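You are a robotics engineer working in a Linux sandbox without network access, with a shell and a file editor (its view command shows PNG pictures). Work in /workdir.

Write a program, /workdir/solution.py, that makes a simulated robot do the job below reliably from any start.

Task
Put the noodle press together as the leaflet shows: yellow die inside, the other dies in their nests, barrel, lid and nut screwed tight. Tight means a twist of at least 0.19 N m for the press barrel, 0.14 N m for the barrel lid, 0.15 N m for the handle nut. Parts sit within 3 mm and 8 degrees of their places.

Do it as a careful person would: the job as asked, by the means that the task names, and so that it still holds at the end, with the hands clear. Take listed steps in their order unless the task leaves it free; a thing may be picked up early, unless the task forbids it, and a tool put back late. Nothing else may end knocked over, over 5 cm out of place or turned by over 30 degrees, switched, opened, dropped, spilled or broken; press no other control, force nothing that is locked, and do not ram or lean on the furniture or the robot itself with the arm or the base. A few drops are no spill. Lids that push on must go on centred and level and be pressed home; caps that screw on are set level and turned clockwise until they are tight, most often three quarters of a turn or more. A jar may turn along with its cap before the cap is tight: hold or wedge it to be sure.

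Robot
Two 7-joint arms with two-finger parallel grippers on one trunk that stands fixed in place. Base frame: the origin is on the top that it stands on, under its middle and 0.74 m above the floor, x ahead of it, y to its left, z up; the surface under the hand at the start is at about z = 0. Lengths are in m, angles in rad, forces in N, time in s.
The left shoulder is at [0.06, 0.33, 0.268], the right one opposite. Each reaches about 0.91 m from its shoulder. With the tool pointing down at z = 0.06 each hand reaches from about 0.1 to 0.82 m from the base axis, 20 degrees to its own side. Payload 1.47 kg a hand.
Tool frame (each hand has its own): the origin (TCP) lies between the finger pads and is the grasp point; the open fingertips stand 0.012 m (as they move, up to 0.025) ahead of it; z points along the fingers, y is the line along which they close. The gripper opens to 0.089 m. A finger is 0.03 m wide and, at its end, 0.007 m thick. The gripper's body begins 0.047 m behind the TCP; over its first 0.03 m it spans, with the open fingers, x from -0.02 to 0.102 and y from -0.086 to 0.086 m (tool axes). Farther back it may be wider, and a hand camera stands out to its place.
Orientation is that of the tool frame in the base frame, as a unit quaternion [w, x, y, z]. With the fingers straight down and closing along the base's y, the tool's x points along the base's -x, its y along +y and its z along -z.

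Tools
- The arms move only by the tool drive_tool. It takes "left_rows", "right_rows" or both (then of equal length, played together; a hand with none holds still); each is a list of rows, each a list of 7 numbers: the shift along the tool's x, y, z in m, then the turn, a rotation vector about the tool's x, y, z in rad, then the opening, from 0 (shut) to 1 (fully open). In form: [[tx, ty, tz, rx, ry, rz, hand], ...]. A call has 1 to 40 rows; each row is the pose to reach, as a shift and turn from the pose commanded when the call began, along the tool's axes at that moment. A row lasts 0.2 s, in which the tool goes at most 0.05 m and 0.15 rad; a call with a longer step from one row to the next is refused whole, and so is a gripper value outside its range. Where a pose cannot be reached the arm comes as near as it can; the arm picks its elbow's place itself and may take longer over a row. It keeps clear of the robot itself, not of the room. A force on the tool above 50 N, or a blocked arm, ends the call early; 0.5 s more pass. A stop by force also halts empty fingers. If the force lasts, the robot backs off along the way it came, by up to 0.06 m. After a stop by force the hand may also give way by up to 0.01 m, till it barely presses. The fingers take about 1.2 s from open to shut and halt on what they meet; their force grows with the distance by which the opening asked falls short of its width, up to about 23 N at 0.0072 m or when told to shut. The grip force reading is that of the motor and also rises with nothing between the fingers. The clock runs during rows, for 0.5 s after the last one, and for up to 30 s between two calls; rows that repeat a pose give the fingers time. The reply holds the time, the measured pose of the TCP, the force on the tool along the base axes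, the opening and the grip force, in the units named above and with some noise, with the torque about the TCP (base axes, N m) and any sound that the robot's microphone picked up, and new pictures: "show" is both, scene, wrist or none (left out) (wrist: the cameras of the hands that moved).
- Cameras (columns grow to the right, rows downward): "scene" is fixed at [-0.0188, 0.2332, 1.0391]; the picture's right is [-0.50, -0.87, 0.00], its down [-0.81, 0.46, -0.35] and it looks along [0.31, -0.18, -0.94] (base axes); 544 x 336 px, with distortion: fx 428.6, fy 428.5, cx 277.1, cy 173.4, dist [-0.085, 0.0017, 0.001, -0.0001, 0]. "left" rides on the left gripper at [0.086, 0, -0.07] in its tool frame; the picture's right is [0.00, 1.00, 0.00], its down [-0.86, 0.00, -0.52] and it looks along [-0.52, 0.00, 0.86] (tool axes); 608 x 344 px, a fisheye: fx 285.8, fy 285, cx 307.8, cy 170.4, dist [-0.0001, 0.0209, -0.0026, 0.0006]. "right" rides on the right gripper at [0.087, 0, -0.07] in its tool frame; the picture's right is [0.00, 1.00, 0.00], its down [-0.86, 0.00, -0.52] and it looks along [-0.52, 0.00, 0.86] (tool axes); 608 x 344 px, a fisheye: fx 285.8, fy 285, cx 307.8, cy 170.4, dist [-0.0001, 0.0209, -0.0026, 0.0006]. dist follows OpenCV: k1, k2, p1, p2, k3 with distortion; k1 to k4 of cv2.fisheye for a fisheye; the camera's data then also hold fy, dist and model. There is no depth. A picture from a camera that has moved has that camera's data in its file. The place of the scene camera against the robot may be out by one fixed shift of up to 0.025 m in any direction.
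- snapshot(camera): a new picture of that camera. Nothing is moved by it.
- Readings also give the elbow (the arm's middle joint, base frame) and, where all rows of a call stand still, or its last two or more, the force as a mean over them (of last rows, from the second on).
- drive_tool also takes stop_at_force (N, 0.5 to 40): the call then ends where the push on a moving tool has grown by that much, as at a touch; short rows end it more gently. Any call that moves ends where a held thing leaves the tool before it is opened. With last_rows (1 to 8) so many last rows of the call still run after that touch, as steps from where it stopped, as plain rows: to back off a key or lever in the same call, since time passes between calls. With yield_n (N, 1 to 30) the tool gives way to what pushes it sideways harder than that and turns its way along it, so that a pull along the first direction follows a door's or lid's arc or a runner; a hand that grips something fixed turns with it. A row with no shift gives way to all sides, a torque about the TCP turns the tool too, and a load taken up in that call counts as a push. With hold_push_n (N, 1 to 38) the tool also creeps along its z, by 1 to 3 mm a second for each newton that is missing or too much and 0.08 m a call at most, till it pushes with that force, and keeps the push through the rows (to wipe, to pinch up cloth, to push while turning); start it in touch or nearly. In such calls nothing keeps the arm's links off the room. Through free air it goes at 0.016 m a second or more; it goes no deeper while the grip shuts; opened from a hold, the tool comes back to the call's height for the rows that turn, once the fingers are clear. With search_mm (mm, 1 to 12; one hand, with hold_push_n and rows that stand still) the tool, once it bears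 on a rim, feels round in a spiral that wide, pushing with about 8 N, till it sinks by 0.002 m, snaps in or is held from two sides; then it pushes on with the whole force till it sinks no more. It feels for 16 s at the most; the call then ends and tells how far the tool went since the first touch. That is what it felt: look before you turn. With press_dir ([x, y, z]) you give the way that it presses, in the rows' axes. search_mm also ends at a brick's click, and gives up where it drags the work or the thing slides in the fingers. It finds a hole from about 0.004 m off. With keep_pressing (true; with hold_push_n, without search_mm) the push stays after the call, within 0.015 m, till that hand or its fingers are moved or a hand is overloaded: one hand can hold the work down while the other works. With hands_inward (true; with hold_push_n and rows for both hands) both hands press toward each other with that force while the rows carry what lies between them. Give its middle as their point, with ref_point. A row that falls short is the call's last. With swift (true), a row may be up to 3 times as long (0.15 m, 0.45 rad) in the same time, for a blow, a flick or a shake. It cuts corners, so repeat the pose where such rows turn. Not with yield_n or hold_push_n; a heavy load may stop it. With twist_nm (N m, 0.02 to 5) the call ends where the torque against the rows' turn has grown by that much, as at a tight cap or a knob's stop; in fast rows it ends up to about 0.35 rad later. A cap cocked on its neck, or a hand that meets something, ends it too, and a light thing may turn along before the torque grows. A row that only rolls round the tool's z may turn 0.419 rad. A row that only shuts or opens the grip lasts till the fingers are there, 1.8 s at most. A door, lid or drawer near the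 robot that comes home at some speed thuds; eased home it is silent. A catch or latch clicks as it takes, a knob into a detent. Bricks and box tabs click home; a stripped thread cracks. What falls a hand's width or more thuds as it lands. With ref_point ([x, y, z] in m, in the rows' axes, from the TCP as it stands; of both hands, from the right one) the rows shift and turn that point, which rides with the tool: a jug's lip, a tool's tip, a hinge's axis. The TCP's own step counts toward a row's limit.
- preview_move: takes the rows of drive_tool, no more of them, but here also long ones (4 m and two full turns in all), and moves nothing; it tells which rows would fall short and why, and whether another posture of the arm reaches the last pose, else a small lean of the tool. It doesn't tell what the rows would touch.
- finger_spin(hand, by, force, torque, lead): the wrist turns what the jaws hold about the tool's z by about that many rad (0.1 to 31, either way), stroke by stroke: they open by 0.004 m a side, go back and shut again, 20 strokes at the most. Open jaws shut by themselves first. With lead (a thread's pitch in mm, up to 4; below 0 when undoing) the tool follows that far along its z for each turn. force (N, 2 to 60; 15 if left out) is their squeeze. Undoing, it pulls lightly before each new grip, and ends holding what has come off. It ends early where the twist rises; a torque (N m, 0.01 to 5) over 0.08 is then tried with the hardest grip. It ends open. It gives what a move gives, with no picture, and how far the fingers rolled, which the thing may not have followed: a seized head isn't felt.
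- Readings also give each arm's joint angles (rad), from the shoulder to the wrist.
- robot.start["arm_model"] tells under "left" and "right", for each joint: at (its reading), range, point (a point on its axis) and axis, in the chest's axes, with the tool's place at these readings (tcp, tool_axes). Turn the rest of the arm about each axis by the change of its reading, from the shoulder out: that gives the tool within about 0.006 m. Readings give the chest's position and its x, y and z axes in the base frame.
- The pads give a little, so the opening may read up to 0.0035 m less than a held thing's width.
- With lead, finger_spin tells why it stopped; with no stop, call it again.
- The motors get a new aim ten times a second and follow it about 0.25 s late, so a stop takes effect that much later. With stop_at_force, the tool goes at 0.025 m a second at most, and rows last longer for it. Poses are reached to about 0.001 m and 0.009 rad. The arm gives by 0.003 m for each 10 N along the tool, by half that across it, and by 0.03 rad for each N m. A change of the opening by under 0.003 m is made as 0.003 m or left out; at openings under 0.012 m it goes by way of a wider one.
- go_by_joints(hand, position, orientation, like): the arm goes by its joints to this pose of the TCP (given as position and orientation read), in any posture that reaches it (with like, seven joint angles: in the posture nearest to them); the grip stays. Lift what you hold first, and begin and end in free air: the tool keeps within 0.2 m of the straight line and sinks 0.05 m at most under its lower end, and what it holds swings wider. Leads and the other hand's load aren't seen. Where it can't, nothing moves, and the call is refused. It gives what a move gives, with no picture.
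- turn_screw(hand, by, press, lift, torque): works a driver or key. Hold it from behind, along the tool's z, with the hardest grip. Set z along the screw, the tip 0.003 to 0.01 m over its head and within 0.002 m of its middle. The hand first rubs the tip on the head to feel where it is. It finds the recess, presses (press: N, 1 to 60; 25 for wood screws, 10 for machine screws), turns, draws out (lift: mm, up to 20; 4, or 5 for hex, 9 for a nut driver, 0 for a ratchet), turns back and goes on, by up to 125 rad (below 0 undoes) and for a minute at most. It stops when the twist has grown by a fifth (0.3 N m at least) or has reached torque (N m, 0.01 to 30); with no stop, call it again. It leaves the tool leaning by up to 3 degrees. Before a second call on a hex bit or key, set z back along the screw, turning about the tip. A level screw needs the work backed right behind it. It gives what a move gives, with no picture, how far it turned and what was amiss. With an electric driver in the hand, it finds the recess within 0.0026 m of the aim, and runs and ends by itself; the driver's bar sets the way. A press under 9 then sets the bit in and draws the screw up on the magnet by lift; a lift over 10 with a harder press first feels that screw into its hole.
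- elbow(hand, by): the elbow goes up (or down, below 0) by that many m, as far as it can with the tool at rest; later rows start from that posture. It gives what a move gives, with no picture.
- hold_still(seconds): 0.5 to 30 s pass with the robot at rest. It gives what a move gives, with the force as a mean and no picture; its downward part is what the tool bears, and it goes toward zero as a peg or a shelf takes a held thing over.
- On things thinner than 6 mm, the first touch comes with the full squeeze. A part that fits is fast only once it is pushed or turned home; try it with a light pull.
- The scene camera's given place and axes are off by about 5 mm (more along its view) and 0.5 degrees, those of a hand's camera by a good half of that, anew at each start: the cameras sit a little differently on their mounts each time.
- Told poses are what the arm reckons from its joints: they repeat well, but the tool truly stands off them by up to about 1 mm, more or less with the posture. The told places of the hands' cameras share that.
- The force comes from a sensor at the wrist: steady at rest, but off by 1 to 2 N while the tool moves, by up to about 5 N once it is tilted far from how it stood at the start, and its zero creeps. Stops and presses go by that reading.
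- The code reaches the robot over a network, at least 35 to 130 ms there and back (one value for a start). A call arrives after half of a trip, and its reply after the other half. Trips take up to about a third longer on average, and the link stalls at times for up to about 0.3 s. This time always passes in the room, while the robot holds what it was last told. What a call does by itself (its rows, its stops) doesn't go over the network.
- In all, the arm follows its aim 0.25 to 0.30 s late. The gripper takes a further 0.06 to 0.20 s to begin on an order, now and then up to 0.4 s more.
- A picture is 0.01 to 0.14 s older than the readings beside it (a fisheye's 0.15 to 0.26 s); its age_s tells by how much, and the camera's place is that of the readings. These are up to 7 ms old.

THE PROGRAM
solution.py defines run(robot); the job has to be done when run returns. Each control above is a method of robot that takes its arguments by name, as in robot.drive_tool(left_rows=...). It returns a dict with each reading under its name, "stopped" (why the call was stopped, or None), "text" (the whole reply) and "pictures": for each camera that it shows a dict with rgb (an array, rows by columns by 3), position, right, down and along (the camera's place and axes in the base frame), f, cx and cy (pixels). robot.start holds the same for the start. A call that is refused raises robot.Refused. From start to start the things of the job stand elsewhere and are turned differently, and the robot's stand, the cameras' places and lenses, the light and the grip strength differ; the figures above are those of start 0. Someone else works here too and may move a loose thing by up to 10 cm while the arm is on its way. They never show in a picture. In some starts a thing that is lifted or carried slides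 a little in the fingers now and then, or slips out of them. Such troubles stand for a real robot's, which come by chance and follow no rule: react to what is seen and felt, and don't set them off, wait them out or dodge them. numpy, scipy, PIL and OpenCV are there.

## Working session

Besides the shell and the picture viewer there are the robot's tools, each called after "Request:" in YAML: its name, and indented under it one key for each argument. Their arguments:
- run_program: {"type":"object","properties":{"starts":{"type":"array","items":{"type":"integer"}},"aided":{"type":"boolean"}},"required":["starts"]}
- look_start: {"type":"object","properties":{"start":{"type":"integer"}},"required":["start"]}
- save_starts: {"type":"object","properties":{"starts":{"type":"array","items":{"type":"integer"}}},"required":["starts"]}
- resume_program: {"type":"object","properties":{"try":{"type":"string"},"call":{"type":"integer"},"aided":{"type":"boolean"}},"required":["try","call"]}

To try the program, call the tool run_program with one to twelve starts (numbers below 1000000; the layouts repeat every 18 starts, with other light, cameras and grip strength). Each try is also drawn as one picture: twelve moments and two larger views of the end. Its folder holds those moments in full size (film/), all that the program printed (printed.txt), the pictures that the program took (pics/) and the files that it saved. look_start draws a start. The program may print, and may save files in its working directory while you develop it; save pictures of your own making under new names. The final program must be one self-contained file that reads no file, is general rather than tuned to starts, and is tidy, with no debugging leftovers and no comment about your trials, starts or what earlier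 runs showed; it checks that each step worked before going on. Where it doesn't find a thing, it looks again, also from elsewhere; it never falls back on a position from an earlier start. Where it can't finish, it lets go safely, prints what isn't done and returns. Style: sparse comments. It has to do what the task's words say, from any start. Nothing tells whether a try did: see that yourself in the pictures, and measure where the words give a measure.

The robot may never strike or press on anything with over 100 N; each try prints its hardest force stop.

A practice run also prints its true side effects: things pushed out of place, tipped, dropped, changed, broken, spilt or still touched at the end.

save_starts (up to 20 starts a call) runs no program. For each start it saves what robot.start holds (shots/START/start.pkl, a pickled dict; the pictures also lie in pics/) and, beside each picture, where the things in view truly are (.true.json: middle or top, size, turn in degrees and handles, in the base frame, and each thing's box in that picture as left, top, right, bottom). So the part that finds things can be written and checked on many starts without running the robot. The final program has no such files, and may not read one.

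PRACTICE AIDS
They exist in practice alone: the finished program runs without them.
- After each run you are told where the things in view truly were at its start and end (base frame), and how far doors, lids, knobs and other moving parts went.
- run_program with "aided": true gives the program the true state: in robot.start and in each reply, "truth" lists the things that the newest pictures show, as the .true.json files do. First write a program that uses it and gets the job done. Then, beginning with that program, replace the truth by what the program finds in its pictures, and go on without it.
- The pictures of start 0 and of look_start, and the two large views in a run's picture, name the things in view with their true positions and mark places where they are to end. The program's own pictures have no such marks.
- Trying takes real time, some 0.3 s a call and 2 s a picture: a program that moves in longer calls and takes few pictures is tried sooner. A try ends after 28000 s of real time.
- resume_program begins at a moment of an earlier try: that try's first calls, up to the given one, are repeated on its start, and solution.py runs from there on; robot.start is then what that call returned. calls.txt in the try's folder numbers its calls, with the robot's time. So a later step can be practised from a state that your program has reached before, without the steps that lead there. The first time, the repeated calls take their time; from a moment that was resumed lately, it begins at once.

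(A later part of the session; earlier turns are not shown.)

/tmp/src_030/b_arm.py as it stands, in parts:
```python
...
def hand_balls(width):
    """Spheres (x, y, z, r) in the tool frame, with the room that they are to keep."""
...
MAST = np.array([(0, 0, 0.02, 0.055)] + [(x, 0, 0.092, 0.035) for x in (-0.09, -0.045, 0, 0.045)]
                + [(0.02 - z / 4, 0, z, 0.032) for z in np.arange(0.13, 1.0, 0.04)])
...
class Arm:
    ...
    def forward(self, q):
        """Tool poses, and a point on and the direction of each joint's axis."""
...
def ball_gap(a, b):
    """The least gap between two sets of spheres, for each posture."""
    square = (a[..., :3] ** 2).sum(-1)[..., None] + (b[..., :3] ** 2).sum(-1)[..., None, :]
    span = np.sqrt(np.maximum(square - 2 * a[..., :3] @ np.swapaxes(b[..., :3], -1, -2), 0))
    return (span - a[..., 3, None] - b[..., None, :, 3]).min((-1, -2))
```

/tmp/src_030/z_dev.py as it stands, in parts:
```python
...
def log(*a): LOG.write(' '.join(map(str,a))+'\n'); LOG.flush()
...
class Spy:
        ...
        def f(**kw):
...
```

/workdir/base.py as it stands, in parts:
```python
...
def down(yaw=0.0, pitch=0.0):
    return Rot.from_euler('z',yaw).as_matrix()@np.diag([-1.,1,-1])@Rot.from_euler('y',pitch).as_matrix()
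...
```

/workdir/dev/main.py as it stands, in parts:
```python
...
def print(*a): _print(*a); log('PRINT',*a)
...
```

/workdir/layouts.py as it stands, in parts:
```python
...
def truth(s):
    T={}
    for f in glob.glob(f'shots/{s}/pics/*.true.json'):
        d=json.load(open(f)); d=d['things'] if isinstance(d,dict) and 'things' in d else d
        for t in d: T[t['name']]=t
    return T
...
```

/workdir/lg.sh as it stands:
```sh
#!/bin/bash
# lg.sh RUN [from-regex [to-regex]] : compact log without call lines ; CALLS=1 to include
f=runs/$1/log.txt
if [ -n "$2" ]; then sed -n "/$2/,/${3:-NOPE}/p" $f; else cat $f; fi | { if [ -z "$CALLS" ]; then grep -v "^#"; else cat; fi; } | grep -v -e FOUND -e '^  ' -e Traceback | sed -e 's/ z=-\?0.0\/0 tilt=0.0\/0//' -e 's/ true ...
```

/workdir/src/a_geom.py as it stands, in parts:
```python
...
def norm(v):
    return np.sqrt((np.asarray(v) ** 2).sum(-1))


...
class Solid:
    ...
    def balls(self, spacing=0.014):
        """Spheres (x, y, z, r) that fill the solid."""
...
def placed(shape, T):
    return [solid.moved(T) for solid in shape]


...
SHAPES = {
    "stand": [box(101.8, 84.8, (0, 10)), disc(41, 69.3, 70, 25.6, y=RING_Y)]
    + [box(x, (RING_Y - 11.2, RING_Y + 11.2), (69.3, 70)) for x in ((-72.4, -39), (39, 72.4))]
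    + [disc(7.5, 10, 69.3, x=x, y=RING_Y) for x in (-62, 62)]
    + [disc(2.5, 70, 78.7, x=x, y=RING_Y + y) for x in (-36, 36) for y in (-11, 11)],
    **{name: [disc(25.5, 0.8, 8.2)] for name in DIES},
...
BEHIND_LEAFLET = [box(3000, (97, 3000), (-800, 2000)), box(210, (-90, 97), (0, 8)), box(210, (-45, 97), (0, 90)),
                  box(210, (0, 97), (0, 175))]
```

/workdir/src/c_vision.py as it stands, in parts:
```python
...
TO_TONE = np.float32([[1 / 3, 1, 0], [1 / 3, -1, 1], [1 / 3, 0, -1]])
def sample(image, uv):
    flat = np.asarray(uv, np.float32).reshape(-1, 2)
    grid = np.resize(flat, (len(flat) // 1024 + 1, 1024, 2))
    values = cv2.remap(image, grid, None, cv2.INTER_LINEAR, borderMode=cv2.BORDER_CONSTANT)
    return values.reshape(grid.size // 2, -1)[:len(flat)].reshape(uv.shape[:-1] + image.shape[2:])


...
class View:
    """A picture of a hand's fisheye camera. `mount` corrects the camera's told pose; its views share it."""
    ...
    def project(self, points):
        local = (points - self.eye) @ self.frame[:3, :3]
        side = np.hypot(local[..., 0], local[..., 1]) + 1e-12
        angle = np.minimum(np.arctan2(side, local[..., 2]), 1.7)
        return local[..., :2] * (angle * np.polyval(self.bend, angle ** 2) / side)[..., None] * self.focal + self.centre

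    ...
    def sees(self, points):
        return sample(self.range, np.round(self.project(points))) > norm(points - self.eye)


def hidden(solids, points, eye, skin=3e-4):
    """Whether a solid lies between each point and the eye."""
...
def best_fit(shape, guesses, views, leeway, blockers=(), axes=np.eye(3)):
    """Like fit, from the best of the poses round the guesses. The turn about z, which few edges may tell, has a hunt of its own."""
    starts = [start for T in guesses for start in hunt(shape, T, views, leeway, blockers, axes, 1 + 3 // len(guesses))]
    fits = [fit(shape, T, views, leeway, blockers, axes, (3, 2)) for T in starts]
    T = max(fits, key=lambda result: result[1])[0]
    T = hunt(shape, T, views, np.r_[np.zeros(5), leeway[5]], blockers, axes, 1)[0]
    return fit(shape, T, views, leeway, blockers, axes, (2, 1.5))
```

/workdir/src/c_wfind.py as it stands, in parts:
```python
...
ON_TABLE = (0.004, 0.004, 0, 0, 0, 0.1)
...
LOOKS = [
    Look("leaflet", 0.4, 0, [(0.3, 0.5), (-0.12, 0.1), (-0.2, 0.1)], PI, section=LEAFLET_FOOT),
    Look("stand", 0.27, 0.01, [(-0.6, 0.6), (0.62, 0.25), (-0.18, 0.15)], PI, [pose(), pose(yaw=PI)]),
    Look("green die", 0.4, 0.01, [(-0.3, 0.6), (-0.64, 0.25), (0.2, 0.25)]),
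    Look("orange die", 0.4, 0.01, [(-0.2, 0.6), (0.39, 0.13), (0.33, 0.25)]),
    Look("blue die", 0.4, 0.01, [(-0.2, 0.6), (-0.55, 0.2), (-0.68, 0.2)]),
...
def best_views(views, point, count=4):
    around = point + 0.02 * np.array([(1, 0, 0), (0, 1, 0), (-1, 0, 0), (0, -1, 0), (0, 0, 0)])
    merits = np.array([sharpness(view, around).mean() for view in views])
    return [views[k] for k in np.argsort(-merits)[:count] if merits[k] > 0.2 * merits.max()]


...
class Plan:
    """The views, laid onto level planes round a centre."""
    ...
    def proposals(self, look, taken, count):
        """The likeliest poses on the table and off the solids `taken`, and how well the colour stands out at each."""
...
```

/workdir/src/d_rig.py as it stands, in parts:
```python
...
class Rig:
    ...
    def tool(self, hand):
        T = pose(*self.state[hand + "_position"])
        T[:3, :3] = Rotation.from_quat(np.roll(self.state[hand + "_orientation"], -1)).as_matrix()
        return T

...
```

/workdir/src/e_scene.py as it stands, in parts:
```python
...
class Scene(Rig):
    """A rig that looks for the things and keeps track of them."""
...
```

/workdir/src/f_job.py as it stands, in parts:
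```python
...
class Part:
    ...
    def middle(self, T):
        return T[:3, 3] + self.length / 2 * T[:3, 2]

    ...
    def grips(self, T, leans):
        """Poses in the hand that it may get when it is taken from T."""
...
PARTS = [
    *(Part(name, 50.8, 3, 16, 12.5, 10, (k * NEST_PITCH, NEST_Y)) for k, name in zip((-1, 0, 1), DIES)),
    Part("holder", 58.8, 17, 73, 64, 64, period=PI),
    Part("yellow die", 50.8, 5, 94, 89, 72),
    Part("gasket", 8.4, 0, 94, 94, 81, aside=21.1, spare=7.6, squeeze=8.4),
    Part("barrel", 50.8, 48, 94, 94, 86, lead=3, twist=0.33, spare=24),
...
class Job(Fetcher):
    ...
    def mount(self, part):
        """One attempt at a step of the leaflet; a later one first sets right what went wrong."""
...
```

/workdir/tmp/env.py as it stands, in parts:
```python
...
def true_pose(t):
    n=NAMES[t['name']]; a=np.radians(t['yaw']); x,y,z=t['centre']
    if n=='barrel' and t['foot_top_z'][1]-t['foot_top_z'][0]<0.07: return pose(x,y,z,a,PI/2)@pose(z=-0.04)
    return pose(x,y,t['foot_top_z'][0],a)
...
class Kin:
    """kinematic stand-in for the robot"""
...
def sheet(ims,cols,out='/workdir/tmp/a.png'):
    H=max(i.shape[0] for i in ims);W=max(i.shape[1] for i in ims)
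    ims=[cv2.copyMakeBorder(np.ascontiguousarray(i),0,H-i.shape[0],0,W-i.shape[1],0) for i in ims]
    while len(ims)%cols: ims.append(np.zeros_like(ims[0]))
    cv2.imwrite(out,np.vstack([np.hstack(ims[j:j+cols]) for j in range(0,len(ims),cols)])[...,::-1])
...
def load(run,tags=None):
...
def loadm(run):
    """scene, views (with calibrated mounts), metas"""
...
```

View /workdir/tmp/a.png

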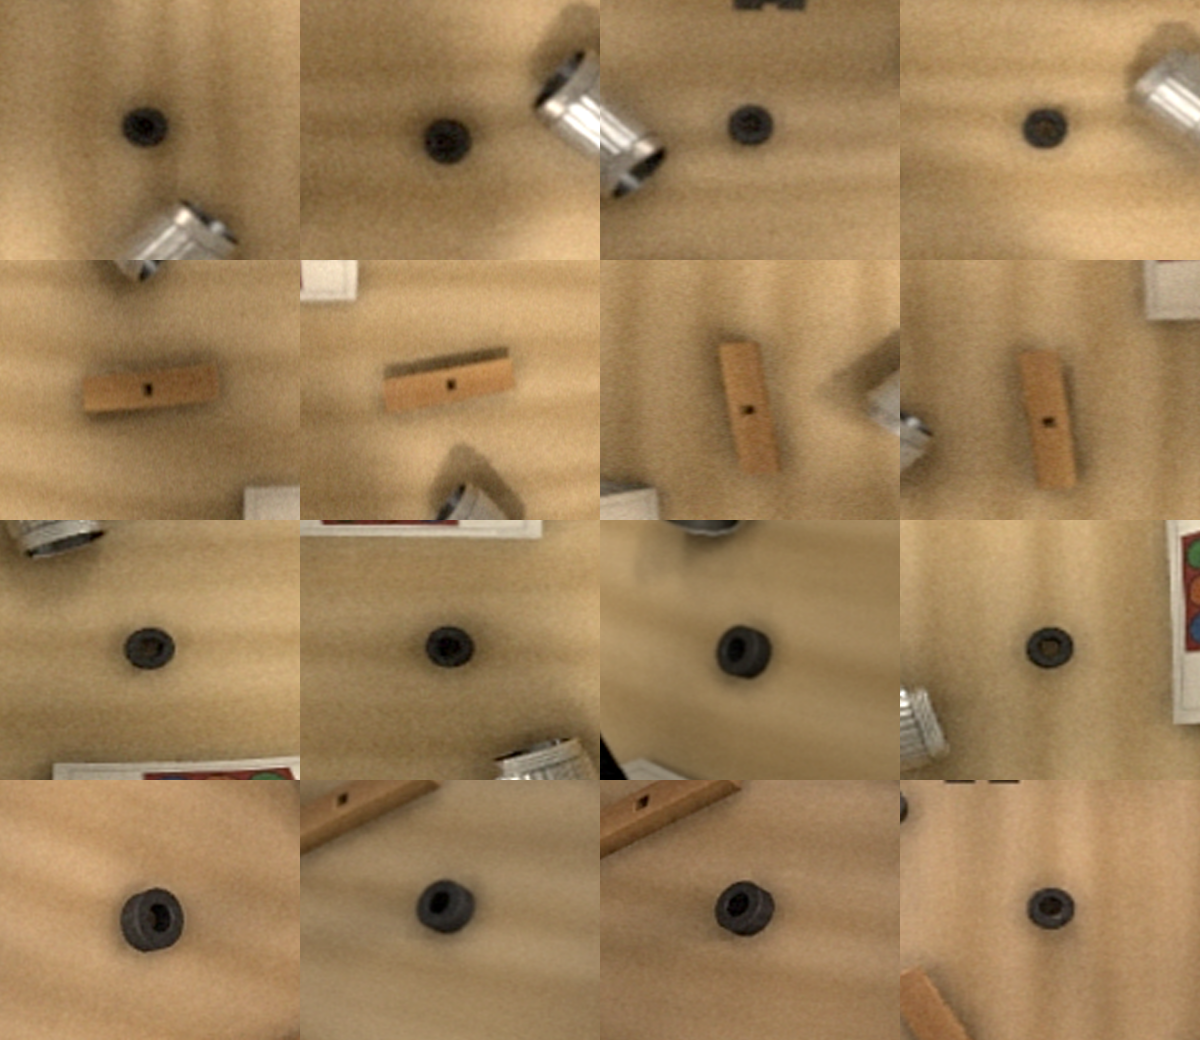

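```bash
cd /workdir
cat > tmp/f2.py <<'E'
exec(open('/workdir/tmp/env.py').read())
import sys
for run in sys.argv[1:]:
    r,V,M=loadm(run); S=[v for v in V if v.tag=='survey']; T=S[-1].truth
    st=M[0]['things']; walls=placed(BEHIND_LEAFLET,st['leaflet']); taken=placed(SHAPES['stand'],st['stand'])+placed(SHAPES['leaflet'],st['leaflet'])+walls
    out=[]
    for look in LOOKS[2:]:
        G=T[look.name]; mid=G[:3,3]+(0.04*G[:3,2] if look.name=='barrel' else 0)
        P=Plan(S,[look],mid[:2],(0.13,0.13)); pr=[(t,c) for t,c in P.proposals(look,taken,4) if norm((t[:3,3]-mid)[:2])<0.02]
        if not pr: out.append(f'{look.name[:4]} ----'); continue
        t,c=pr[0]; bv=best_views(S,t[:3,3]+(0,0,look.height))
        t,s=best_fit(look.shape,[t@v for v in look.variants],bv,ON_TABLE,taken)
        out.append(f'{look.name[:4]} {s:.2f},{c:.2f}={s*np.sqrt(c)/look.usual:.2f}')
    print(run[4:],' '.join(out),flush=True)
E
OMP_NUM_THREADS=1 python tmp/f2.py 032_start22 032_start29 032_start33 032_start31 031_start1 031_start14
```

```text
start22 gree 0.53,0.71=1.12 oran 0.60,0.47=1.03 blue 0.66,0.74=1.42 yell 0.64,0.39=0.99 gask 0.48,0.43=1.25 plun 0.45,0.58=0.77 buff 0.42,0.11=0.32 nut 0.66,0.51=0.85 lid 0.50,0.52=0.80 hold 0.41,0.40=0.93 barr 0.31,0.41=0.59 hand 0.24,0.33=0.33
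start29 gree 0.58,0.71=1.22 oran 0.54,0.59=1.04 blue 0.58,0.77=1.27 yell 0.65,0.35=0.96 gask 0.45,0.41=1.14 plun 0.61,0.59=1.04 buff 0.50,0.16=0.44 nut 0.73,0.47=0.91 lid 0.56,0.61=0.97 hold 0.44,0.22=0.74 barr 0.40,0.43=0.79 hand 0.45,0.45=0.72
start33 gree 0.57,0.71=1.21 oran 0.61,0.38=0.94 blue 0.63,0.76=1.37 yell 0.67,0.58=1.28 gask 0.51,0.42=1.32 plun 0.48,0.64=0.85 buff 0.56,0.44=0.83 nut 0.69,0.62=0.98 lid 0.62,0.45=0.93 hold 0.53,0.22=0.89 barr 0.37,0.48=0.79 hand 0.41,0.50=0.70
start31 gree 0.54,0.60=1.05 oran 0.62,0.31=0.87 blue 0.62,0.77=1.37 yell 0.67,0.54=1.23 gask 0.54,0.37=1.30 plun 0.55,0.65=0.98 buff 0.75,0.44=1.11 nut 0.64,0.54=0.85 lid 0.60,0.56=1.00 hold 0.57,0.17=0.84 barr 0.46,0.51=0.99 hand 0.54,0.42=0.82
start1 gree 0.57,0.76=1.25 oran 0.61,0.69=1.26 blue 0.64,0.67=1.31 yell 0.68,0.40=1.08 gask 0.44,0.45=1.18 plun 0.64,0.65=1.15 buff 0.75,0.44=1.11 nut 0.65,0.62=0.93 lid 0.65,0.68=1.19 hold 0.44,0.35=0.92 barr 0.48,0.47=1.00 hand 0.65,0.64=1.23
start14 gree 0.73,0.43=1.21 oran 0.65,0.40=1.03 blue 0.72,0.68=1.49 yell 0.63,0.31=0.88 gask 0.53,0.32=1.21 plun 0.50,0.66=0.90 buff 0.51,0.35=0.67 nut 0.67,0.50=0.86 lid 0.47,0.54=0.77 hold 0.48,0.21=0.79 barr 0.37,0.50=0.79 hand 0.45,0.34=0.61
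```

```bash
cd /workdir && for r in 031_start1 032_start24 032_start29; do echo "== $r"; grep -n -B4 'held thing left' runs/$r/log.txt | grep '#' | sed -e 's/ F=.*g=[0-9.]*//' -e 's/ q7=.*Tz=[-0-9.]*//' -e 's/dq=.*\]//' -e 's/stopped (.* hand): the held thing left the tool.*/SLIP/' | cut -d'#' -f2 | cut -c1-90 | tr '\n' '|' | sed 's/SLIP|/SLIP\n/g'; grep -A2 'slipped out' runs/$r/log.txt | grep -v '^#' | grep -e SEARCH -e slipped | cut -c1-120;  done; grep -l 'held thing left' runs/0{28,29,30,31,32}*/log.txt; grep -h -o 'slide \[.*\]' runs/0{30,31,32}*/log.txt | sort | uniq -c | sort -rn | head -30 | tr '\n' ' '
```

```text
== 031_start1
146 drive r t=315.1 p=[0.3532, 0.0334, 0.0379] {'stop_at_force': 8}  |147 drive r t=317.1 p=[0.3532, 0.0334, 0.038]   |148 drive r t=318.9 p=[0.3542, 0.0322, 0.1883]   |149 go_by r t=320.5 p=[0.3687, -0.0251, 0.1963] |206 drive l t=431.9 p=[0.3397, -0.2198, 0.1565] {'stop_at_force': 10}  |207 drive l t=432.6 p=[0.3396, -0.2198, 0.1572] {'show': 'wrist'}  |208 drive l t=435.0 p=[0.3391, -0.2199, 0.1287] {'stop_at_force': 8} stopped in row 1 (lef|PRINT the holder slipped out
PRINT the yellow die slipped out
== 032_start24
111 drive r t=258.3 p=[0.2787, 0.1079, 0.0258] {'stop_at_force': 8}  |112 drive r t=260.3 p=[0.2788, 0.108, 0.0261]   |113 drive r t=262.2 p=[0.2789, 0.1088, 0.1757]   |114 go_by r t=264.3 p=[0.3912, -0.1866, 0.1822] dq=0.022   |115 drive r t=265.6 p=[0.3911, -0.1865, 0.1624] {'stop_at_force': 10} stopped in row 1 (ri|208 go_by l t=475.8 p=[0.4748, 0.0134, 0.2602] dq=0.007   |209 go_by l t=478.1 p=[0.3629, -0.0486, 0.2256] dq=0.018   |210 go_by l t=479.6 p=[0.2567, -0.0772, 0.208] dq=0.049   |211 go_by l t=481.2 p=[0.158, -0.0856, 0.2023] dq=0.065   |212 drive l t=485.3 p=[0.196, -0.0701, 0.1225] {'stop_at_force': 10} stopped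 in row 4 (lef|234 go_by l t=545.4 p=[0.3141, -0.1231, 0.1854] dq=0.005   |235 go_by l t=547.0 p=[0.3149, -0.0511, 0.2105] dq=0.005   |236 go_by l t=548.6 p=[0.2832, 0.0086, 0.2489] dq=0.007   |237 go_by l t=549.6 p=[0.2825, 0.0084, 0.199] dq=0.006   |238 drive l t=555.4 p=[0.2159, -0.019, 0.1023] {'stop_at_force': 10} stopped in row 5 (lef|251 drive r t=582.5 p=[0.4981, -0.3974, 0.1818] {'show': 'wrist'}  |252 drive r t=585.9 p=[0.4973, -0.3974, 0.1197] {'stop_at_force': 8}  |253 drive r t=587.4 p=[0.4973, -0.3974, 0.1198]   |254 drive r t=589.0 p=[0.497, -0.3985, 0.2197]  stopped in row 5 (right hand): the held th|375 drive r t=853.8 p=[0.2169, -0.4452, 0.0309]   |376 drive r t=855.7 p=[0.2369, -0.4776, 0.1807]   |377 go_by r t=857.6 p=[0.3899, -0.3806, 0.1992] dq=0.017   |378 go_by r t=859.2 p=[0.455, -0.1869, 0.2012] |PRINT the orange die slipped out
PRINT the barrel slipped out
PRINT the barrel slipped out
PRINT the plunger slipped out
PRINT the handle slipped out
== 032_start29
214 drive r t=458.5 p=[0.135, 0.1943, 0.0796] {'show': 'wrist'}  |215 drive r t=460.9 p=[0.13, 0.2023, 0.0408] {'stop_at_force': 8}  |216 drive r t=462.8 p=[0.13, 0.2022, 0.0409]   |217 drive r t=464.3 p=[0.1432, 0.1782, 0.1532]  stopped in row 5 (right hand): the held th|PRINT the holder slipped out
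runs/028_start1/log.txt
runs/031_start1/log.txt
runs/032_start22/log.txt
runs/032_start24/log.txt
runs/032_start29/log.txt
     11 slide [-0.0, 1.0, 0.0]       7 slide [0.0, 0.0, 0.0]       7 slide [0.0, 0.0, -0.0]       7 slide [-0.0, 0.0, 0.0]       6 slide [1.0, -0.0, 0.0]       6 slide [0.0, 1.0, 0.0]       5 slide [0.0, -1.0, 0.0]       5 slide [-0.0, -0.0, -0.0]       4 slide [1.0, 0.0, 0.0]       4 slide [-1.0, 0.0, 0.0]       4 slide [-0.0, 0.0, -0.0]       4 slide [-0.0, -0.0, 0.0]       3 slide [0.0, -1.0, 1.0]       3 slide [0.0, -0.0, 0.0]       3 slide [0.0, -0.0, -0.0]       3 slide [-1.0, 1.0, 0.0]       3 slide [-1.0, 0.0, 1.0]       3 slide [-1.0, -0.0, 0.0]       3 slide [-0.0, 1.0, -0.0]       2 slide [1.0, 1.0, 0.0]       2 slide [1.0, 0.0, 1.0]       2 slide [1.0, -1.0, -0.0]       2 slide [1.0, -0.0, 1.0]       2 slide [1.0, -0.0, -0.0]       2 slide [0.0, 1.0, -1.0]       2 slide [0.0, 0.0, 1.0]       2 slide [0.0, -2.0, -0.0]       2 slide [0.0, -1.0, -0.0]       2 slide [0.0, -0.0, -1.0]       2 slide [-2.0, 0.0, 0.0] 
```

```bash
cd /workdir && CALLS=1 W=200 ./lg.sh 032_start24 '=== orange' '=== blue' | sed -e 's/ q7=.*Tz=[-0-9.]*//' -e 's/stopped in row/S/' | sed -n '5,40p' | cut -c1-190; echo; CALLS=1 W=260 ./lg.sh 032_start22 | grep -B2 -A1 'held thing left' | sed -e 's/ q7=.*Tz=[-0-9.]*//' | cut -c1-200; grep -h 'held thing left\|stopped in row' runs/032_start24/log.txt | grep -o "heard: [a-z]*" | sort | uniq -c
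```

```text
#86 go_by l t=205.1 p=[0.2989,0.0402,0.176] F=[0.0,-0.2,-0.1] w=0.0705 g=0.0 dq=0.062   
#87 drive l t=206.0 p=[0.2991,0.0398,0.1761] F=[0.0,-0.3,-0.2] w=0.0705 g=0.0 {'show': 'wrist'}  
SIGHT orange die err=[0.0,-0.5] yaw=-3/95 s=0.69
#88 drive l t=211.4 p=[0.2986,0.0398,0.0581] F=[-0.2,-0.2,-0.2] w=0.0705 g=0.0 {sf: 10}  
#89 drive l t=212.3 p=[0.299,0.0398,0.0586] F=[0.1,-0.2,0.0] w=0.0705 g=0.1 {'show': 'wrist'}  
SIGHT orange die err=[20.0,-69.5] yaw=-3/94 s=0.08
PRINT the orange die is not where it was
--- again orange die call 89 cpu 48
#90 drive l t=213.3 p=[0.299,0.0398,0.0585] F=[-0.1,-0.1,-0.3] w=0.0705 g=0.1   
#91 drive l t=214.9 p=[0.2982,0.04,0.1756] F=[0.3,0.0,-0.3] w=0.0705 g=0.0   
#92 go_by l t=217.2 p=[0.2985,0.0393,0.2703] F=[0.2,-0.2,-0.4] w=0.0705 g=0.0 dq=0.039   
#93 drive l t=218.1 p=[0.2986,0.0393,0.2701] F=[0.1,-0.2,-0.2] w=0.0705 g=0.0 {'show': 'wrist'}  
#94 go_by l t=219.8 p=[0.4023,0.2145,0.2999] F=[-0.1,0.1,0.1] w=0.0705 g=0.0 dq=0.019   
#95 go_by l t=221.3 p=[0.3943,0.409,0.3274] F=[-0.3,-0.6,-0.4] w=0.0705 g=0.1 dq=0.001   
#96 go_by l t=222.8 p=[0.2873,0.5597,0.3547] F=[0.0,-0.1,-0.4] w=0.0705 g=0.1 dq=0.024   
#97 go_by l t=224.3 p=[0.1271,0.6219,0.3807] F=[0.0,-0.6,-0.2] w=0.0705 g=0.0 dq=0.044   
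#98 go_by r t=226.6 p=[0.3058,-0.5618,0.358] F=[-0.3,-0.2,0.0] w=0.0 g=17.8 dq=0.010   
#99 go_by r t=228.1 p=[0.4288,-0.3932,0.3323] F=[-0.7,-0.2,-0.1] w=0.0 g=18.5 dq=0.012   
#100 go_by r t=230.4 p=[0.4343,-0.1663,0.3032] F=[-0.6,-0.2,0.0] w=0.0 g=18.3 dq=0.012   
#101 go_by r t=231.9 p=[0.2985,0.039,0.2695] F=[-0.6,-0.1,-0.2] w=0.0 g=18.1 dq=0.045   
#102 drive r t=233.5 p=[0.2989,0.0395,0.2698] F=[-0.7,-0.1,0.0] w=0.0 g=18.3 {'show': 'wrist'}  
#103 go_by r t=236.8 p=[0.299,0.0394,0.2701] F=[-0.5,-0.2,-0.2] w=0.0 g=18.2 dq=0.058   
#104 go_by r t=240.0 p=[0.2991,0.0392,0.2706] F=[-0.7,0.0,-0.1] w=0.0 g=18.3 dq=0.097   
#105 drive r t=240.9 p=[0.299,0.0392,0.2704] F=[-0.7,0.0,-0.1] w=0.0 g=18.4 {'show': 'wrist'}  
SEARCH orange die err=[-0.1,0.3] yaw=-1/94 False
PICK orange die right 0.4 lean 0
#106 drive r t=246.5 p=[0.299,0.0392,0.2703] F=[-0.7,0.0,-0.1] w=0.0713 g=0.1   
#107 go_by r t=248.9 p=[0.2787,0.1096,0.175] F=[-0.6,0.1,0.0] w=0.0713 g=0.0 dq=0.041   
#108 drive r t=249.8 p=[0.2787,0.1093,0.1752] F=[-0.7,0.1,0.1] w=0.0713 g=0.0 {'show': 'wrist'}  
SIGHT orange die err=[-0.3,-0.3] yaw=-1/94 s=0.73
#109 drive r t=255.2 p=[0.2786,0.1087,0.0578] F=[-0.5,0.0,-0.1] w=0.0713 g=0.0 {sf: 10}  
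#110 drive r t=256.1 p=[0.2786,0.1086,0.0582] F=[-0.7,0.1,-0.1] w=0.0713 g=0.0 {'show': 'wrist'}  
SIGHT orange die err=[-0.7,-0.4] yaw=-1/94 s=0.67
#111 drive r t=258.3 p=[0.2787,0.1079,0.0258] F=[-0.8,0.1,0.0] w=0.0713 g=0.2 {sf: 8}  
#112 drive r t=260.3 p=[0.2788,0.108,0.0261] F=[-0.7,0.2,0.1] w=0.0508 g=16.9   
#113 drive r t=262.2 p=[0.2789,0.1088,0.1757] F=[-0.6,0.2,-0.3] w=0.0508 g=16.1   

SIGHT yellow die err=[-1.2,-1.8] yaw=0/45 s=0.53
#225 drive r t=479.7 p=[0.2477,0.2702,0.0276] F=[-0.4,-0.4,0.0] w=0.0707 g=0.0 {sf: 8}  
#226 drive r t=481.6 p=[0.248,0.2712,0.0303] F=[-0.3,-0.1,0.3] w=0.0425 g=0.0  stopped in row 1 (right hand): the held thing left the tool; the commanded pose is now the measured one 
PRINT the fingers did not close on the yellow die
      2 heard: thud
```

```bash
cd /workdir && cat > tmp/drops.py <<'E'
exec(open('/workdir/tmp/env.py').read())
DROPRUNS=['032_start22','032_start24','032_start29','032_start30','032_start31','032_start33']
def drops(runs=DROPRUNS):
    for run in runs:
        r,V,M=loadm(run)
        for k,m in enumerate(M):
            if m['meta'].startswith('dropped'):
                end=M[k+1]['n'] if k+1<len(M) else 1e9; name=m['meta'][8:]
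                vs=[v for v in V if m['n']<v.n<=end][:4]
                if vs: yield run,r,V,m,name,vs,vs[-1].raw[name]
def patch(v,p,half=0.06,size=200):
    uv=v.project(np.array([p],float))[0]; h=half/norm(p-v.eye)*v.focal[0]
    im=(255*np.clip(v.rgb/np.percentile(v.rgb,99),0,1)**0.8).astype(np.uint8)
    k=size/2/h; A=np.float32([[-k,0,size/2+k*uv[0]],[0,-k,size/2+k*uv[1]]])
    return cv2.warpAffine(im,A,(size,size),flags=cv2.INTER_CUBIC),A
E
cat > tmp/f3.py <<'E'
exec(open('/workdir/tmp/drops.py').read())
ims=[]
for run,r,V,m,name,vs,t in drops():
    if t['tilt']==0 and t['foot_top_z'][0]<0.002: continue
    bv=best_views(vs,np.array(t['centre']),2)
    for v in (bv+bv+vs)[:2] if len(bv)!=2 else bv:
        im=patch(v,np.array(t['centre']),0.075 if name in('plunger','handle') else 0.05,150)[0]; cv2.putText(im,f"{run[-2:]} {name[:6]} {t['tilt']}",(2,12),0,0.42,(0,255,255)); ims.append(im)
sheet(ims,10)
E
OMP_NUM_THREADS=1 python tmp/f3.py
```

```text
(no output)
```

View /workdir/tmp/a.png

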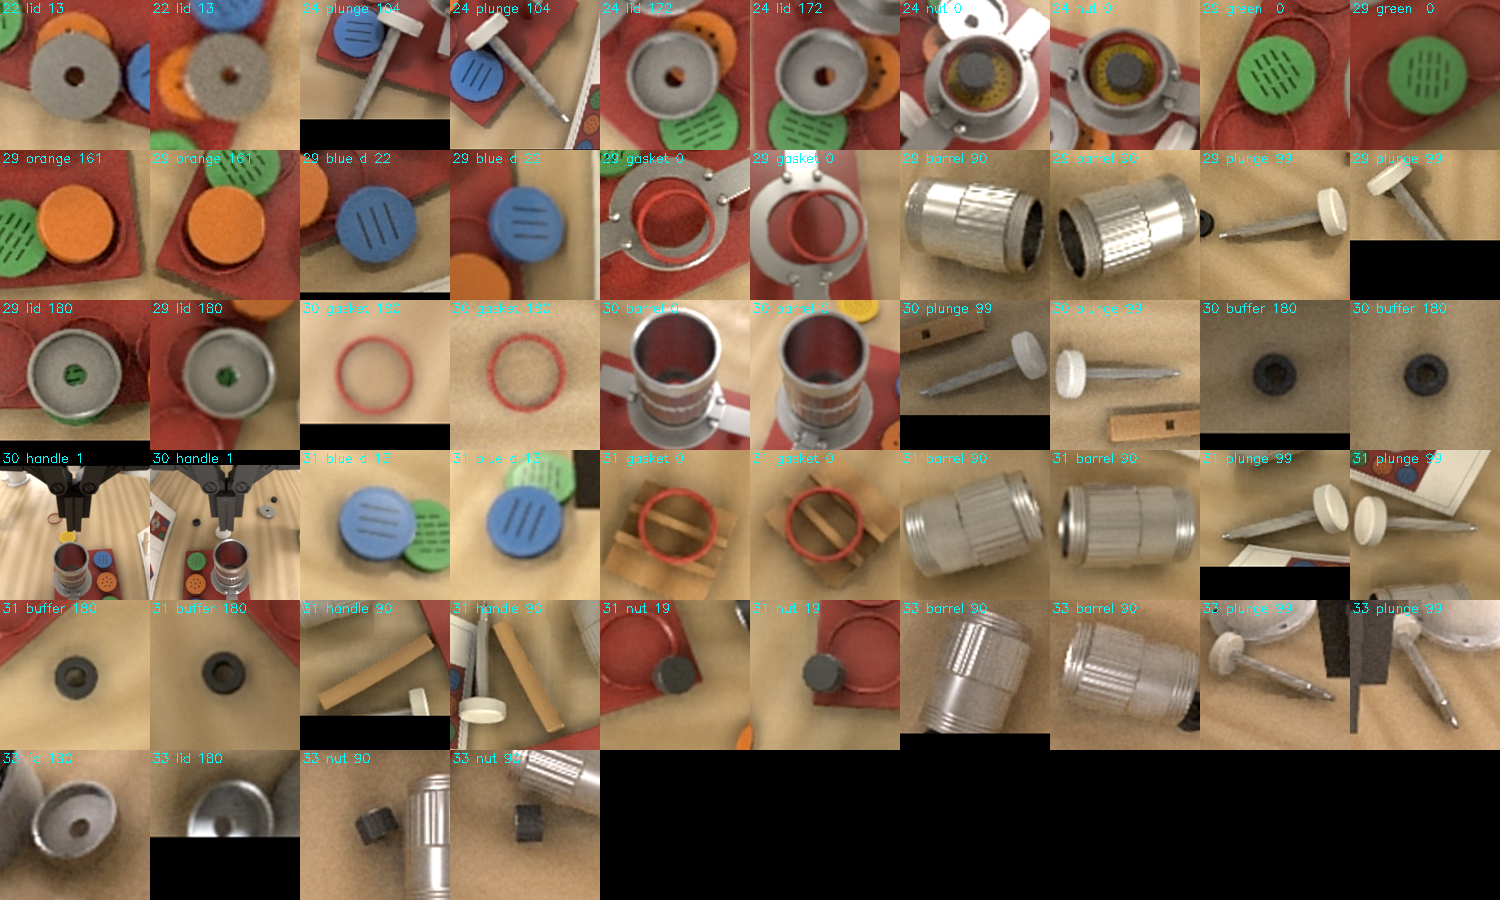

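```bash
cd /workdir
cat > tmp/f4.py <<'E'
exec(open('/workdir/tmp/env.py').read())
runs=sorted(os.path.basename(d) for d in glob.glob('runs/03[012]_*'))+['028_start11','028_start12','028_start13']
out={l.name:[] for l in LOOKS[1:]}
for run in runs:
    r,V,M=loadm(run); S=[v for v in V if v.tag=='survey']; st=M[0]['things']
    for look in LOOKS[1:]:
        G=st.get(look.name,S[-1].truth[look.name]); shape=placed(SHAPES[look.name],G)
        mid=G[:3,3]+(0.04*G[:3,2] if look.name=='barrel' else 0)
        px=[]
        for v in best_views(S,mid):
            g=np.dstack(np.meshgrid(np.arange(-.11,.11,.0015),np.arange(-.11,.11,.0015),0.0))+(*mid[:2],look.height-0.004)
            m=np.uint8(hidden(shape,g.reshape(-1,3),v.eye).reshape(g.shape[:2])); m=cv2.erode(m,np.ones((3,3))) if look.name!='gasket' else m
            p=g[(m>0)&v.sees(g)]
            if len(p): px.append(np.log((sample(v.image,v.project(p))+0.1)/1.1)@TO_TONE)
        if px:
            px=np.vstack(px); out[look.name].append(np.r_[np.median(px,0),(np.percentile(px,75,0)-np.percentile(px,25,0))/1.35])
for l in LOOKS[1:]:
    a=np.array(out[l.name]); print(f'{l.name[:7]:8}','med',np.median(a[:,:3],0).round(2),'min',a[:,:3].min(0).round(2),'max',a[:,:3].max(0).round(2),'within',np.median(a[:,3:],0).round(2),'now',np.array(l.tone).T.tolist())
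E
OMP_NUM_THREADS=1 python tmp/f4.py
```

```text
stand    med [-0.64  0.62 -0.16] min [-0.79  0.56 -0.18] max [-0.57  0.68 -0.1 ] within [0.39 0.44 0.09] now [[-0.6, 0.62, -0.18], [0.6, 0.25, 0.15]]
green d  med [-0.38 -0.63  0.23] min [-0.53 -0.69  0.01] max [ 0.09 -0.4   0.3 ] within [0.11 0.07 0.05] now [[-0.3, -0.64, 0.2], [0.6, 0.25, 0.25]]
orange   med [-0.28  0.42  0.4 ] min [-0.44  0.36  0.2 ] max [-0.08  0.47  0.64] within [0.13 0.04 0.17] now [[-0.2, 0.39, 0.33], [0.6, 0.13, 0.25]]
blue di  med [-0.27 -0.53 -0.71] min [-0.42 -0.6  -0.79] max [-0.13 -0.44 -0.65] within [0.07 0.06 0.04] now [[-0.2, -0.55, -0.68], [0.6, 0.2, 0.2]]
yellow   med [-0.13  0.05  0.82] min [-0.32  0.02  0.2 ] max [0.09 0.08 1.4 ] within [0.16 0.02 0.31] now [[-0.1, 0.05, 0.8], [0.6, 0.12, 0.35]]
gasket   med [-0.57  0.49  0.01] min [-0.72  0.43 -0.05] max [-0.36  0.61  0.09] within [0.15 0.09 0.06] now [[-0.55, 0.46, -0.03], [0.6, 0.18, 0.15]]
plunger  med [ 0.06 -0.14 -0.23] min [-0.28 -0.15 -0.26] max [ 0.23 -0.1  -0.16] within [0.32 0.06 0.1 ] now [[0.25, -0.15, -0.24], [0.4, 0.08, 0.1]]
buffer   med [-1.18 -0.07 -0.16] min [-1.4  -0.11 -0.21] max [-0.87 -0.02 -0.03] within [0.17 0.04 0.06] now [[-0.95, -0.14, -0.22], [0.45, 0.1, 0.15]]
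nut      med [-0.9  -0.12 -0.21] min [-1.09 -0.15 -0.27] max [-0.52 -0.08 -0.15] within [0.15 0.03 0.04] now [[-0.95, -0.14, -0.22], [0.45, 0.1, 0.15]]
lid      med [ 0.13 -0.15 -0.26] min [-0.34 -0.19 -0.34] max [ 0.73 -0.11 -0.19] within [0.21 0.02 0.04] now [[0.1, -0.15, -0.24], [0.7, 0.08, 0.1]]
holder   med [-0.17 -0.09 -0.19] min [-0.43 -0.15 -0.29] max [ 0.13 -0.04 -0.07] within [0.24 0.04 0.06] now [[0.0, -0.11, -0.18], [0.7, 0.08, 0.1]]
barrel   med [-0.08 -0.13 -0.24] min [-0.21 -0.14 -0.26] max [ 0.07 -0.11 -0.21] within [0.28 0.04 0.07] now [[0.1, -0.15, -0.24], [0.7, 0.08, 0.1]]
handle   med [-0.33  0.14  0.15] min [-0.5   0.08  0.03] max [-0.22  0.15  0.21] within [0.13 0.02 0.05] now [[-0.3, 0.14, 0.14], [0.4, 0.07, 0.1]]
```

```bash
cd /workdir && cat > tmp/f5.py <<'E'
exec(open('/workdir/tmp/env.py').read())
r=Scene(Kin(0))
for h,q in (('right',[-0.64,-1.33,-0.04,2.36,0.18,1.77,-0.53]),('right',[-0.61,-1.29,-0.04,2.36,0.17,1.72,-0.5]),('right',[-0.98,-1.28,0.02,2.34,0.34,1.81,-0.78]),('left',[1.26,-0.85,0.28,1.84,-0.02,1.86,0.7]),('left',[1.64,-0.78,0.17,1.83,-0.18,1.89,0.93])):
    a=r.arms[h]; q=np.array([q]); u,f,e=a.balls(q,hand_balls(0.0))
    print(h,'mast',[float(ball_gap(b,MAST)[0].round(3)) for b in (u,f,e)],'self',ball_gap(e,u).round(3),ball_gap(e[:,5:],f[:,:-2]).round(3),'col',ball_gap(np.concatenate([f,e],1),a.column).round(3),'elbow',a.forward(q)[1][0,3])
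E
python tmp/f5.py; grep -h GRIP runs/032_start2[49]/log.txt runs/031_start1/log.txt | sed -e 's/ z=.*tilt=[^ ]*//' -e 's/, /,/g' | cut -c1-140; grep -n 'like=\[1.26, -0.85' runs/03*/log.txt | cut -c1-60
```

```text
right mast [0.101, 0.053, 0.274] self [0.135] [0.08] col [0.176] elbow [-0.159 -0.169  0.389]
right mast [0.108, 0.06, 0.287] self [0.148] [0.082] col [0.187] elbow [-0.16  -0.179  0.4  ]
right mast [0.013, -0.024, 0.291] self [0.131] [0.078] col [0.187] elbow [-0.087 -0.109  0.402]
left mast [0.229, 0.197, 0.103] self [0.249] [0.075] col [0.234] elbow [-0.011  0.504  0.499]
left mast [0.253, 0.205, 0.102] self [0.261] [0.073] col [0.236] elbow [0.063 0.5   0.513]
GRIP green die err=[-2.7,0.0] yaw=-108/-43 s=0.62 ch [-1.9] free s=0.66 [-0.8,-1.5,-0.4] slide [-0.0,0.0,1.0]
GRIP blue die err=[0.5,-1.0] yaw=16/83 s=0.68 ch [0.0] free s=0.85 [0.9,-1.8,-0.1] slide [0.0,-1.0,0.0]
GRIP holder err=[-0.4,-0.3] yaw=163/163 s=0.51 ch [-0.2] free s=0.53 [0.4,-1.6,-0.2] slide [-0.0,1.0,0.0]
GRIP yellow die err=[-0.6,-0.6] yaw=-87/96 s=0.64 ch [-0.9] free s=0.74 [-0.3,-1.5,-0.3] slide [-1.0,0.0,1.0]
GRIP gasket err=[-1.3,-0.9] yaw=-15/162 s=0.63 ch [-0.2] free s=0.68 [0.1,-1.0,-0.5] slide [1.0,1.0,0.0]
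GRIP green die err=[0.4,1.1] yaw=125/166 s=0.60 ch [-1.0] free s=0.72 [-0.4,-1.4,-0.3] slide [1.0,0.0,0.0]
GRIP orange die err=[0.1,-1.6] yaw=-31/-122 s=0.43 ch [0.4] free s=0.56 [0.9,-1.8,-1.1] slide [0.0,0.0,-0.0]
GRIP blue die err=[-1.2,-0.7] yaw=77/-58 s=0.56 ch [-0.5] free s=0.83 [2.1,-2.0,-0.6] slide [-1.0,0.0,0.0]
GRIP holder err=[0.5,-0.4] yaw=-97/84 s=0.43 ch [0.7] free s=0.46 [1.6,-2.2,-0.4] slide [-0.0,0.0,0.0]
GRIP yellow die err=[2.0,-0.2] yaw=-78/167 s=0.59 ch [-0.3] free s=0.71 [0.2,-1.2,-0.7] slide [1.0,1.0,1.0]
GRIP gasket err=[-2.6,2.4] yaw=-10/170 s=0.53 ch [-2.6] free s=0.63 [0.1,-2.9,-0.3] slide [0.0,-1.0,0.0]
GRIP barrel err=[-0.5,-0.1] yaw=80/-102 s=0.58 ch [-0.8] free s=0.61 [-0.6,-3.2,-1.9] slide [-0.0,1.0,-0.0]
GRIP plunger err=[-0.4,-1.1] yaw=171/80 s=0.68 ch [1.1] free s=0.72 [1.7,-1.9,-0.6] slide [-1.0,-0.0,-1.0]
GRIP lid err=[1.3,1.5] yaw=-170/70 s=0.56 ch [1.8] free s=0.64 [0.9,1.4,-0.1] slide [-0.0,0.0,2.0]
GRIP buffer ring err=[-0.2,0.1] yaw=125/-114 s=0.52 ch [-0.2] free s=0.65 [-2.5,2.6,-3.5] slide [-1.0,0.0,2.0]
GRIP handle err=[-0.2,0.1] yaw=127/127 s=0.72 ch [0.5] free s=0.77 [0.4,-0.2,-0.7] slide [-0.0,-0.0,-1.0]
GRIP nut err=[-0.2,0.3] yaw=-125/-156 s=0.70 ch [0.9] free s=0.83 [1.5,-1.9,-0.9] slide [-0.0,0.0,-0.0]
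runs/031_start14/log.txt:932:#829 go_by l t=1814.1 p=[0.0355
```

```bash
cd /workdir && cat > tmp/f6.py <<'E'
exec(open('/workdir/tmp/env.py').read())
runs=sorted(os.path.basename(d) for d in glob.glob('runs/03[012]_*'))+['028_start11','028_start12','028_start13']
D=[]
for run in runs:
    r,V,M=loadm(run)
    for m in M:
        if m['meta'].startswith(('grip','check')):
            n=m['meta'].split(' ',1)[1]; vs=[v for v in V if v.n==m['n']+(m['meta'][0]=='c')]
            if vs:
                v=vs[0]; v.image=v.image.astype(np.float16); v.range=v.range.astype(np.float16); v.mount=v.mount.copy(); del v.rgb
                D.append((run,m,n,dict(v.__dict__)))
pickle.dump(D,open('tmp/grips.pkl','wb')); print(len(D))
E
OMP_NUM_THREADS=1 python tmp/f6.py; ls -la tmp/grips.pkl; df -h /workdir | tail -1
cat >> tmp/drops.py <<'E'
def stored(kind):
    for run,m,n,d in pickle.load(open('/workdir/tmp/grips.pkl','rb')):
        if m['meta'].startswith(kind):
            v=View.__new__(View); v.__dict__.update(d); v.image=v.image.astype(np.float32); v.range=v.range.astype(np.float32); v.rgb=v.image
            yield run,m,n,v
PART={p.name:p for p in PARTS}
E
cat > tmp/f7.py <<'E'
exec(open('/workdir/tmp/drops.py').read())
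out={}
for run,m,n,v in stored('grip'):
    p=PART[n]; g=m['held'][v.hand][1]; T0=v.tool@g; c=np.array(v.raw[n]['centre']); R=v.tool[:3,:3]
    e=lambda T:((p.middle(T)-c)@R)[[0,2]]*1000
    row=[e(T0)]
    for lee in ((0.0015,0.0003,0.0002,0.002,0.003,0.04),(0.001,0.0003,0.002,0.002,0.003,0.04),(0.004,0.0003,0.004,0.003,0.05,0.04)):
        T,s=best_fit(p.shape,[T0],[v],lee,axes=R); row.append(np.r_[e(T),s])
    out.setdefault(n,[]).append(np.concatenate(row))
for n,a in out.items():
    a=np.array(a); print(f'{n[:7]:8}',len(a),'x mean',a[:,[0,2,5,8]].mean(0).round(1),'rms',np.sqrt((a[:,[0,2,5,8]]**2).mean(0)).round(1),'max',np.abs(a[:,[0,2,5,8]]).max(0).round(1),'z mean',a[:,[1,6,9]].mean(0).round(1),'s min',a[:,[4,7,10]].min(0).round(2))
E
OMP_NUM_THREADS=1 python tmp/f7.py
```

```text
432
-rw-r--r-- 1 agent agent 726605472 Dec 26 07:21 tmp/grips.pkl
/dev/vda        252G  5.5G   76G   7% /
green d  19 x mean [-1.  -1.  -0.2  0.1] rms [1.2 1.4 1.  1. ] max [2.  2.6 1.6 2.4] z mean [ 0.5 -1.  -1.3] s min [0.49 0.55 0.53]
orange   18 x mean [-0.9 -0.7  0.2 -0.1] rms [1.2 1.2 0.8 0.9] max [2.6 2.3 1.5 1.6] z mean [ 0.5 -1.1 -0.8] s min [0.31 0.42 0.39]
blue di  19 x mean [-0.9 -1.2 -0.1  0.1] rms [1.1 1.5 1.  0.8] max [2.2 2.7 1.8 1.5] z mean [ 0.6 -1.  -1.2] s min [0.47 0.62 0.65]
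holder   19 x mean [-0.2 -0.4 -0.1 -0.1] rms [0.8 0.7 0.7 0.6] max [1.3 1.7 1.7 1.5] z mean [ 0.1 -0.7 -0.7] s min [0.42 0.41 0.42]
yellow   17 x mean [-0.6 -0.4  0.3  0.2] rms [0.9 1.  0.9 1. ] max [2.1 1.6 1.7 2. ] z mean [ 0.5 -0.8 -0.7] s min [0.46 0.49 0.5 ]
gasket   18 x mean [-0.3 -1.3 -0.2 -0.5] rms [0.7 1.7 0.9 1.3] max [1.6 2.9 2.  4. ] z mean [ 0.8 -0.8 -0.5] s min [0.36 0.35 0.44]
barrel   14 x mean [-0.1 -0.1 -0.2 -0.4] rms [0.9 0.8 0.8 1.1] max [2.  1.6 1.8 2. ] z mean [-0.1  0.3  0.1] s min [0.41 0.45 0.46]
plunger  12 x mean [-1.8 -1.9 -0.7 -0.1] rms [1.9 2.1 1.1 1.1] max [2.7 3.4 1.9 2. ] z mean [ 0.9 -1.1 -1.9] s min [0.45 0.47 0.5 ]
lid      12 x mean [-0.2  0.3  0.7  0.5] rms [1.3 1.1 1.1 1. ] max [2.9 1.9 1.8 1.7] z mean [-0.1 -1.1 -0.9] s min [0.41 0.49 0.5 ]
buffer   12 x mean [-0.8 -1.1 -1.1 -2. ] rms [1.1 1.5 1.5 2.2] max [2.2 2.5 2.6 3.5] z mean [0.6 0.7 1.6] s min [0.41 0.43 0.49]
handle   11 x mean [-0.3 -0.3 -0.3 -0.3] rms [0.7 0.8 0.8 0.7] max [1.5 1.5 1.9 1.2] z mean [ 0.1 -0.   0.3] s min [0.5  0.52 0.47]
nut      11 x mean [-0.3  0.   0.9  1.2] rms [0.7 0.8 1.1 1.5] max [1.3 1.4 2.  3.3] z mean [ 0.5 -0.9 -1.3] s min [0.48 0.57 0.58]
```

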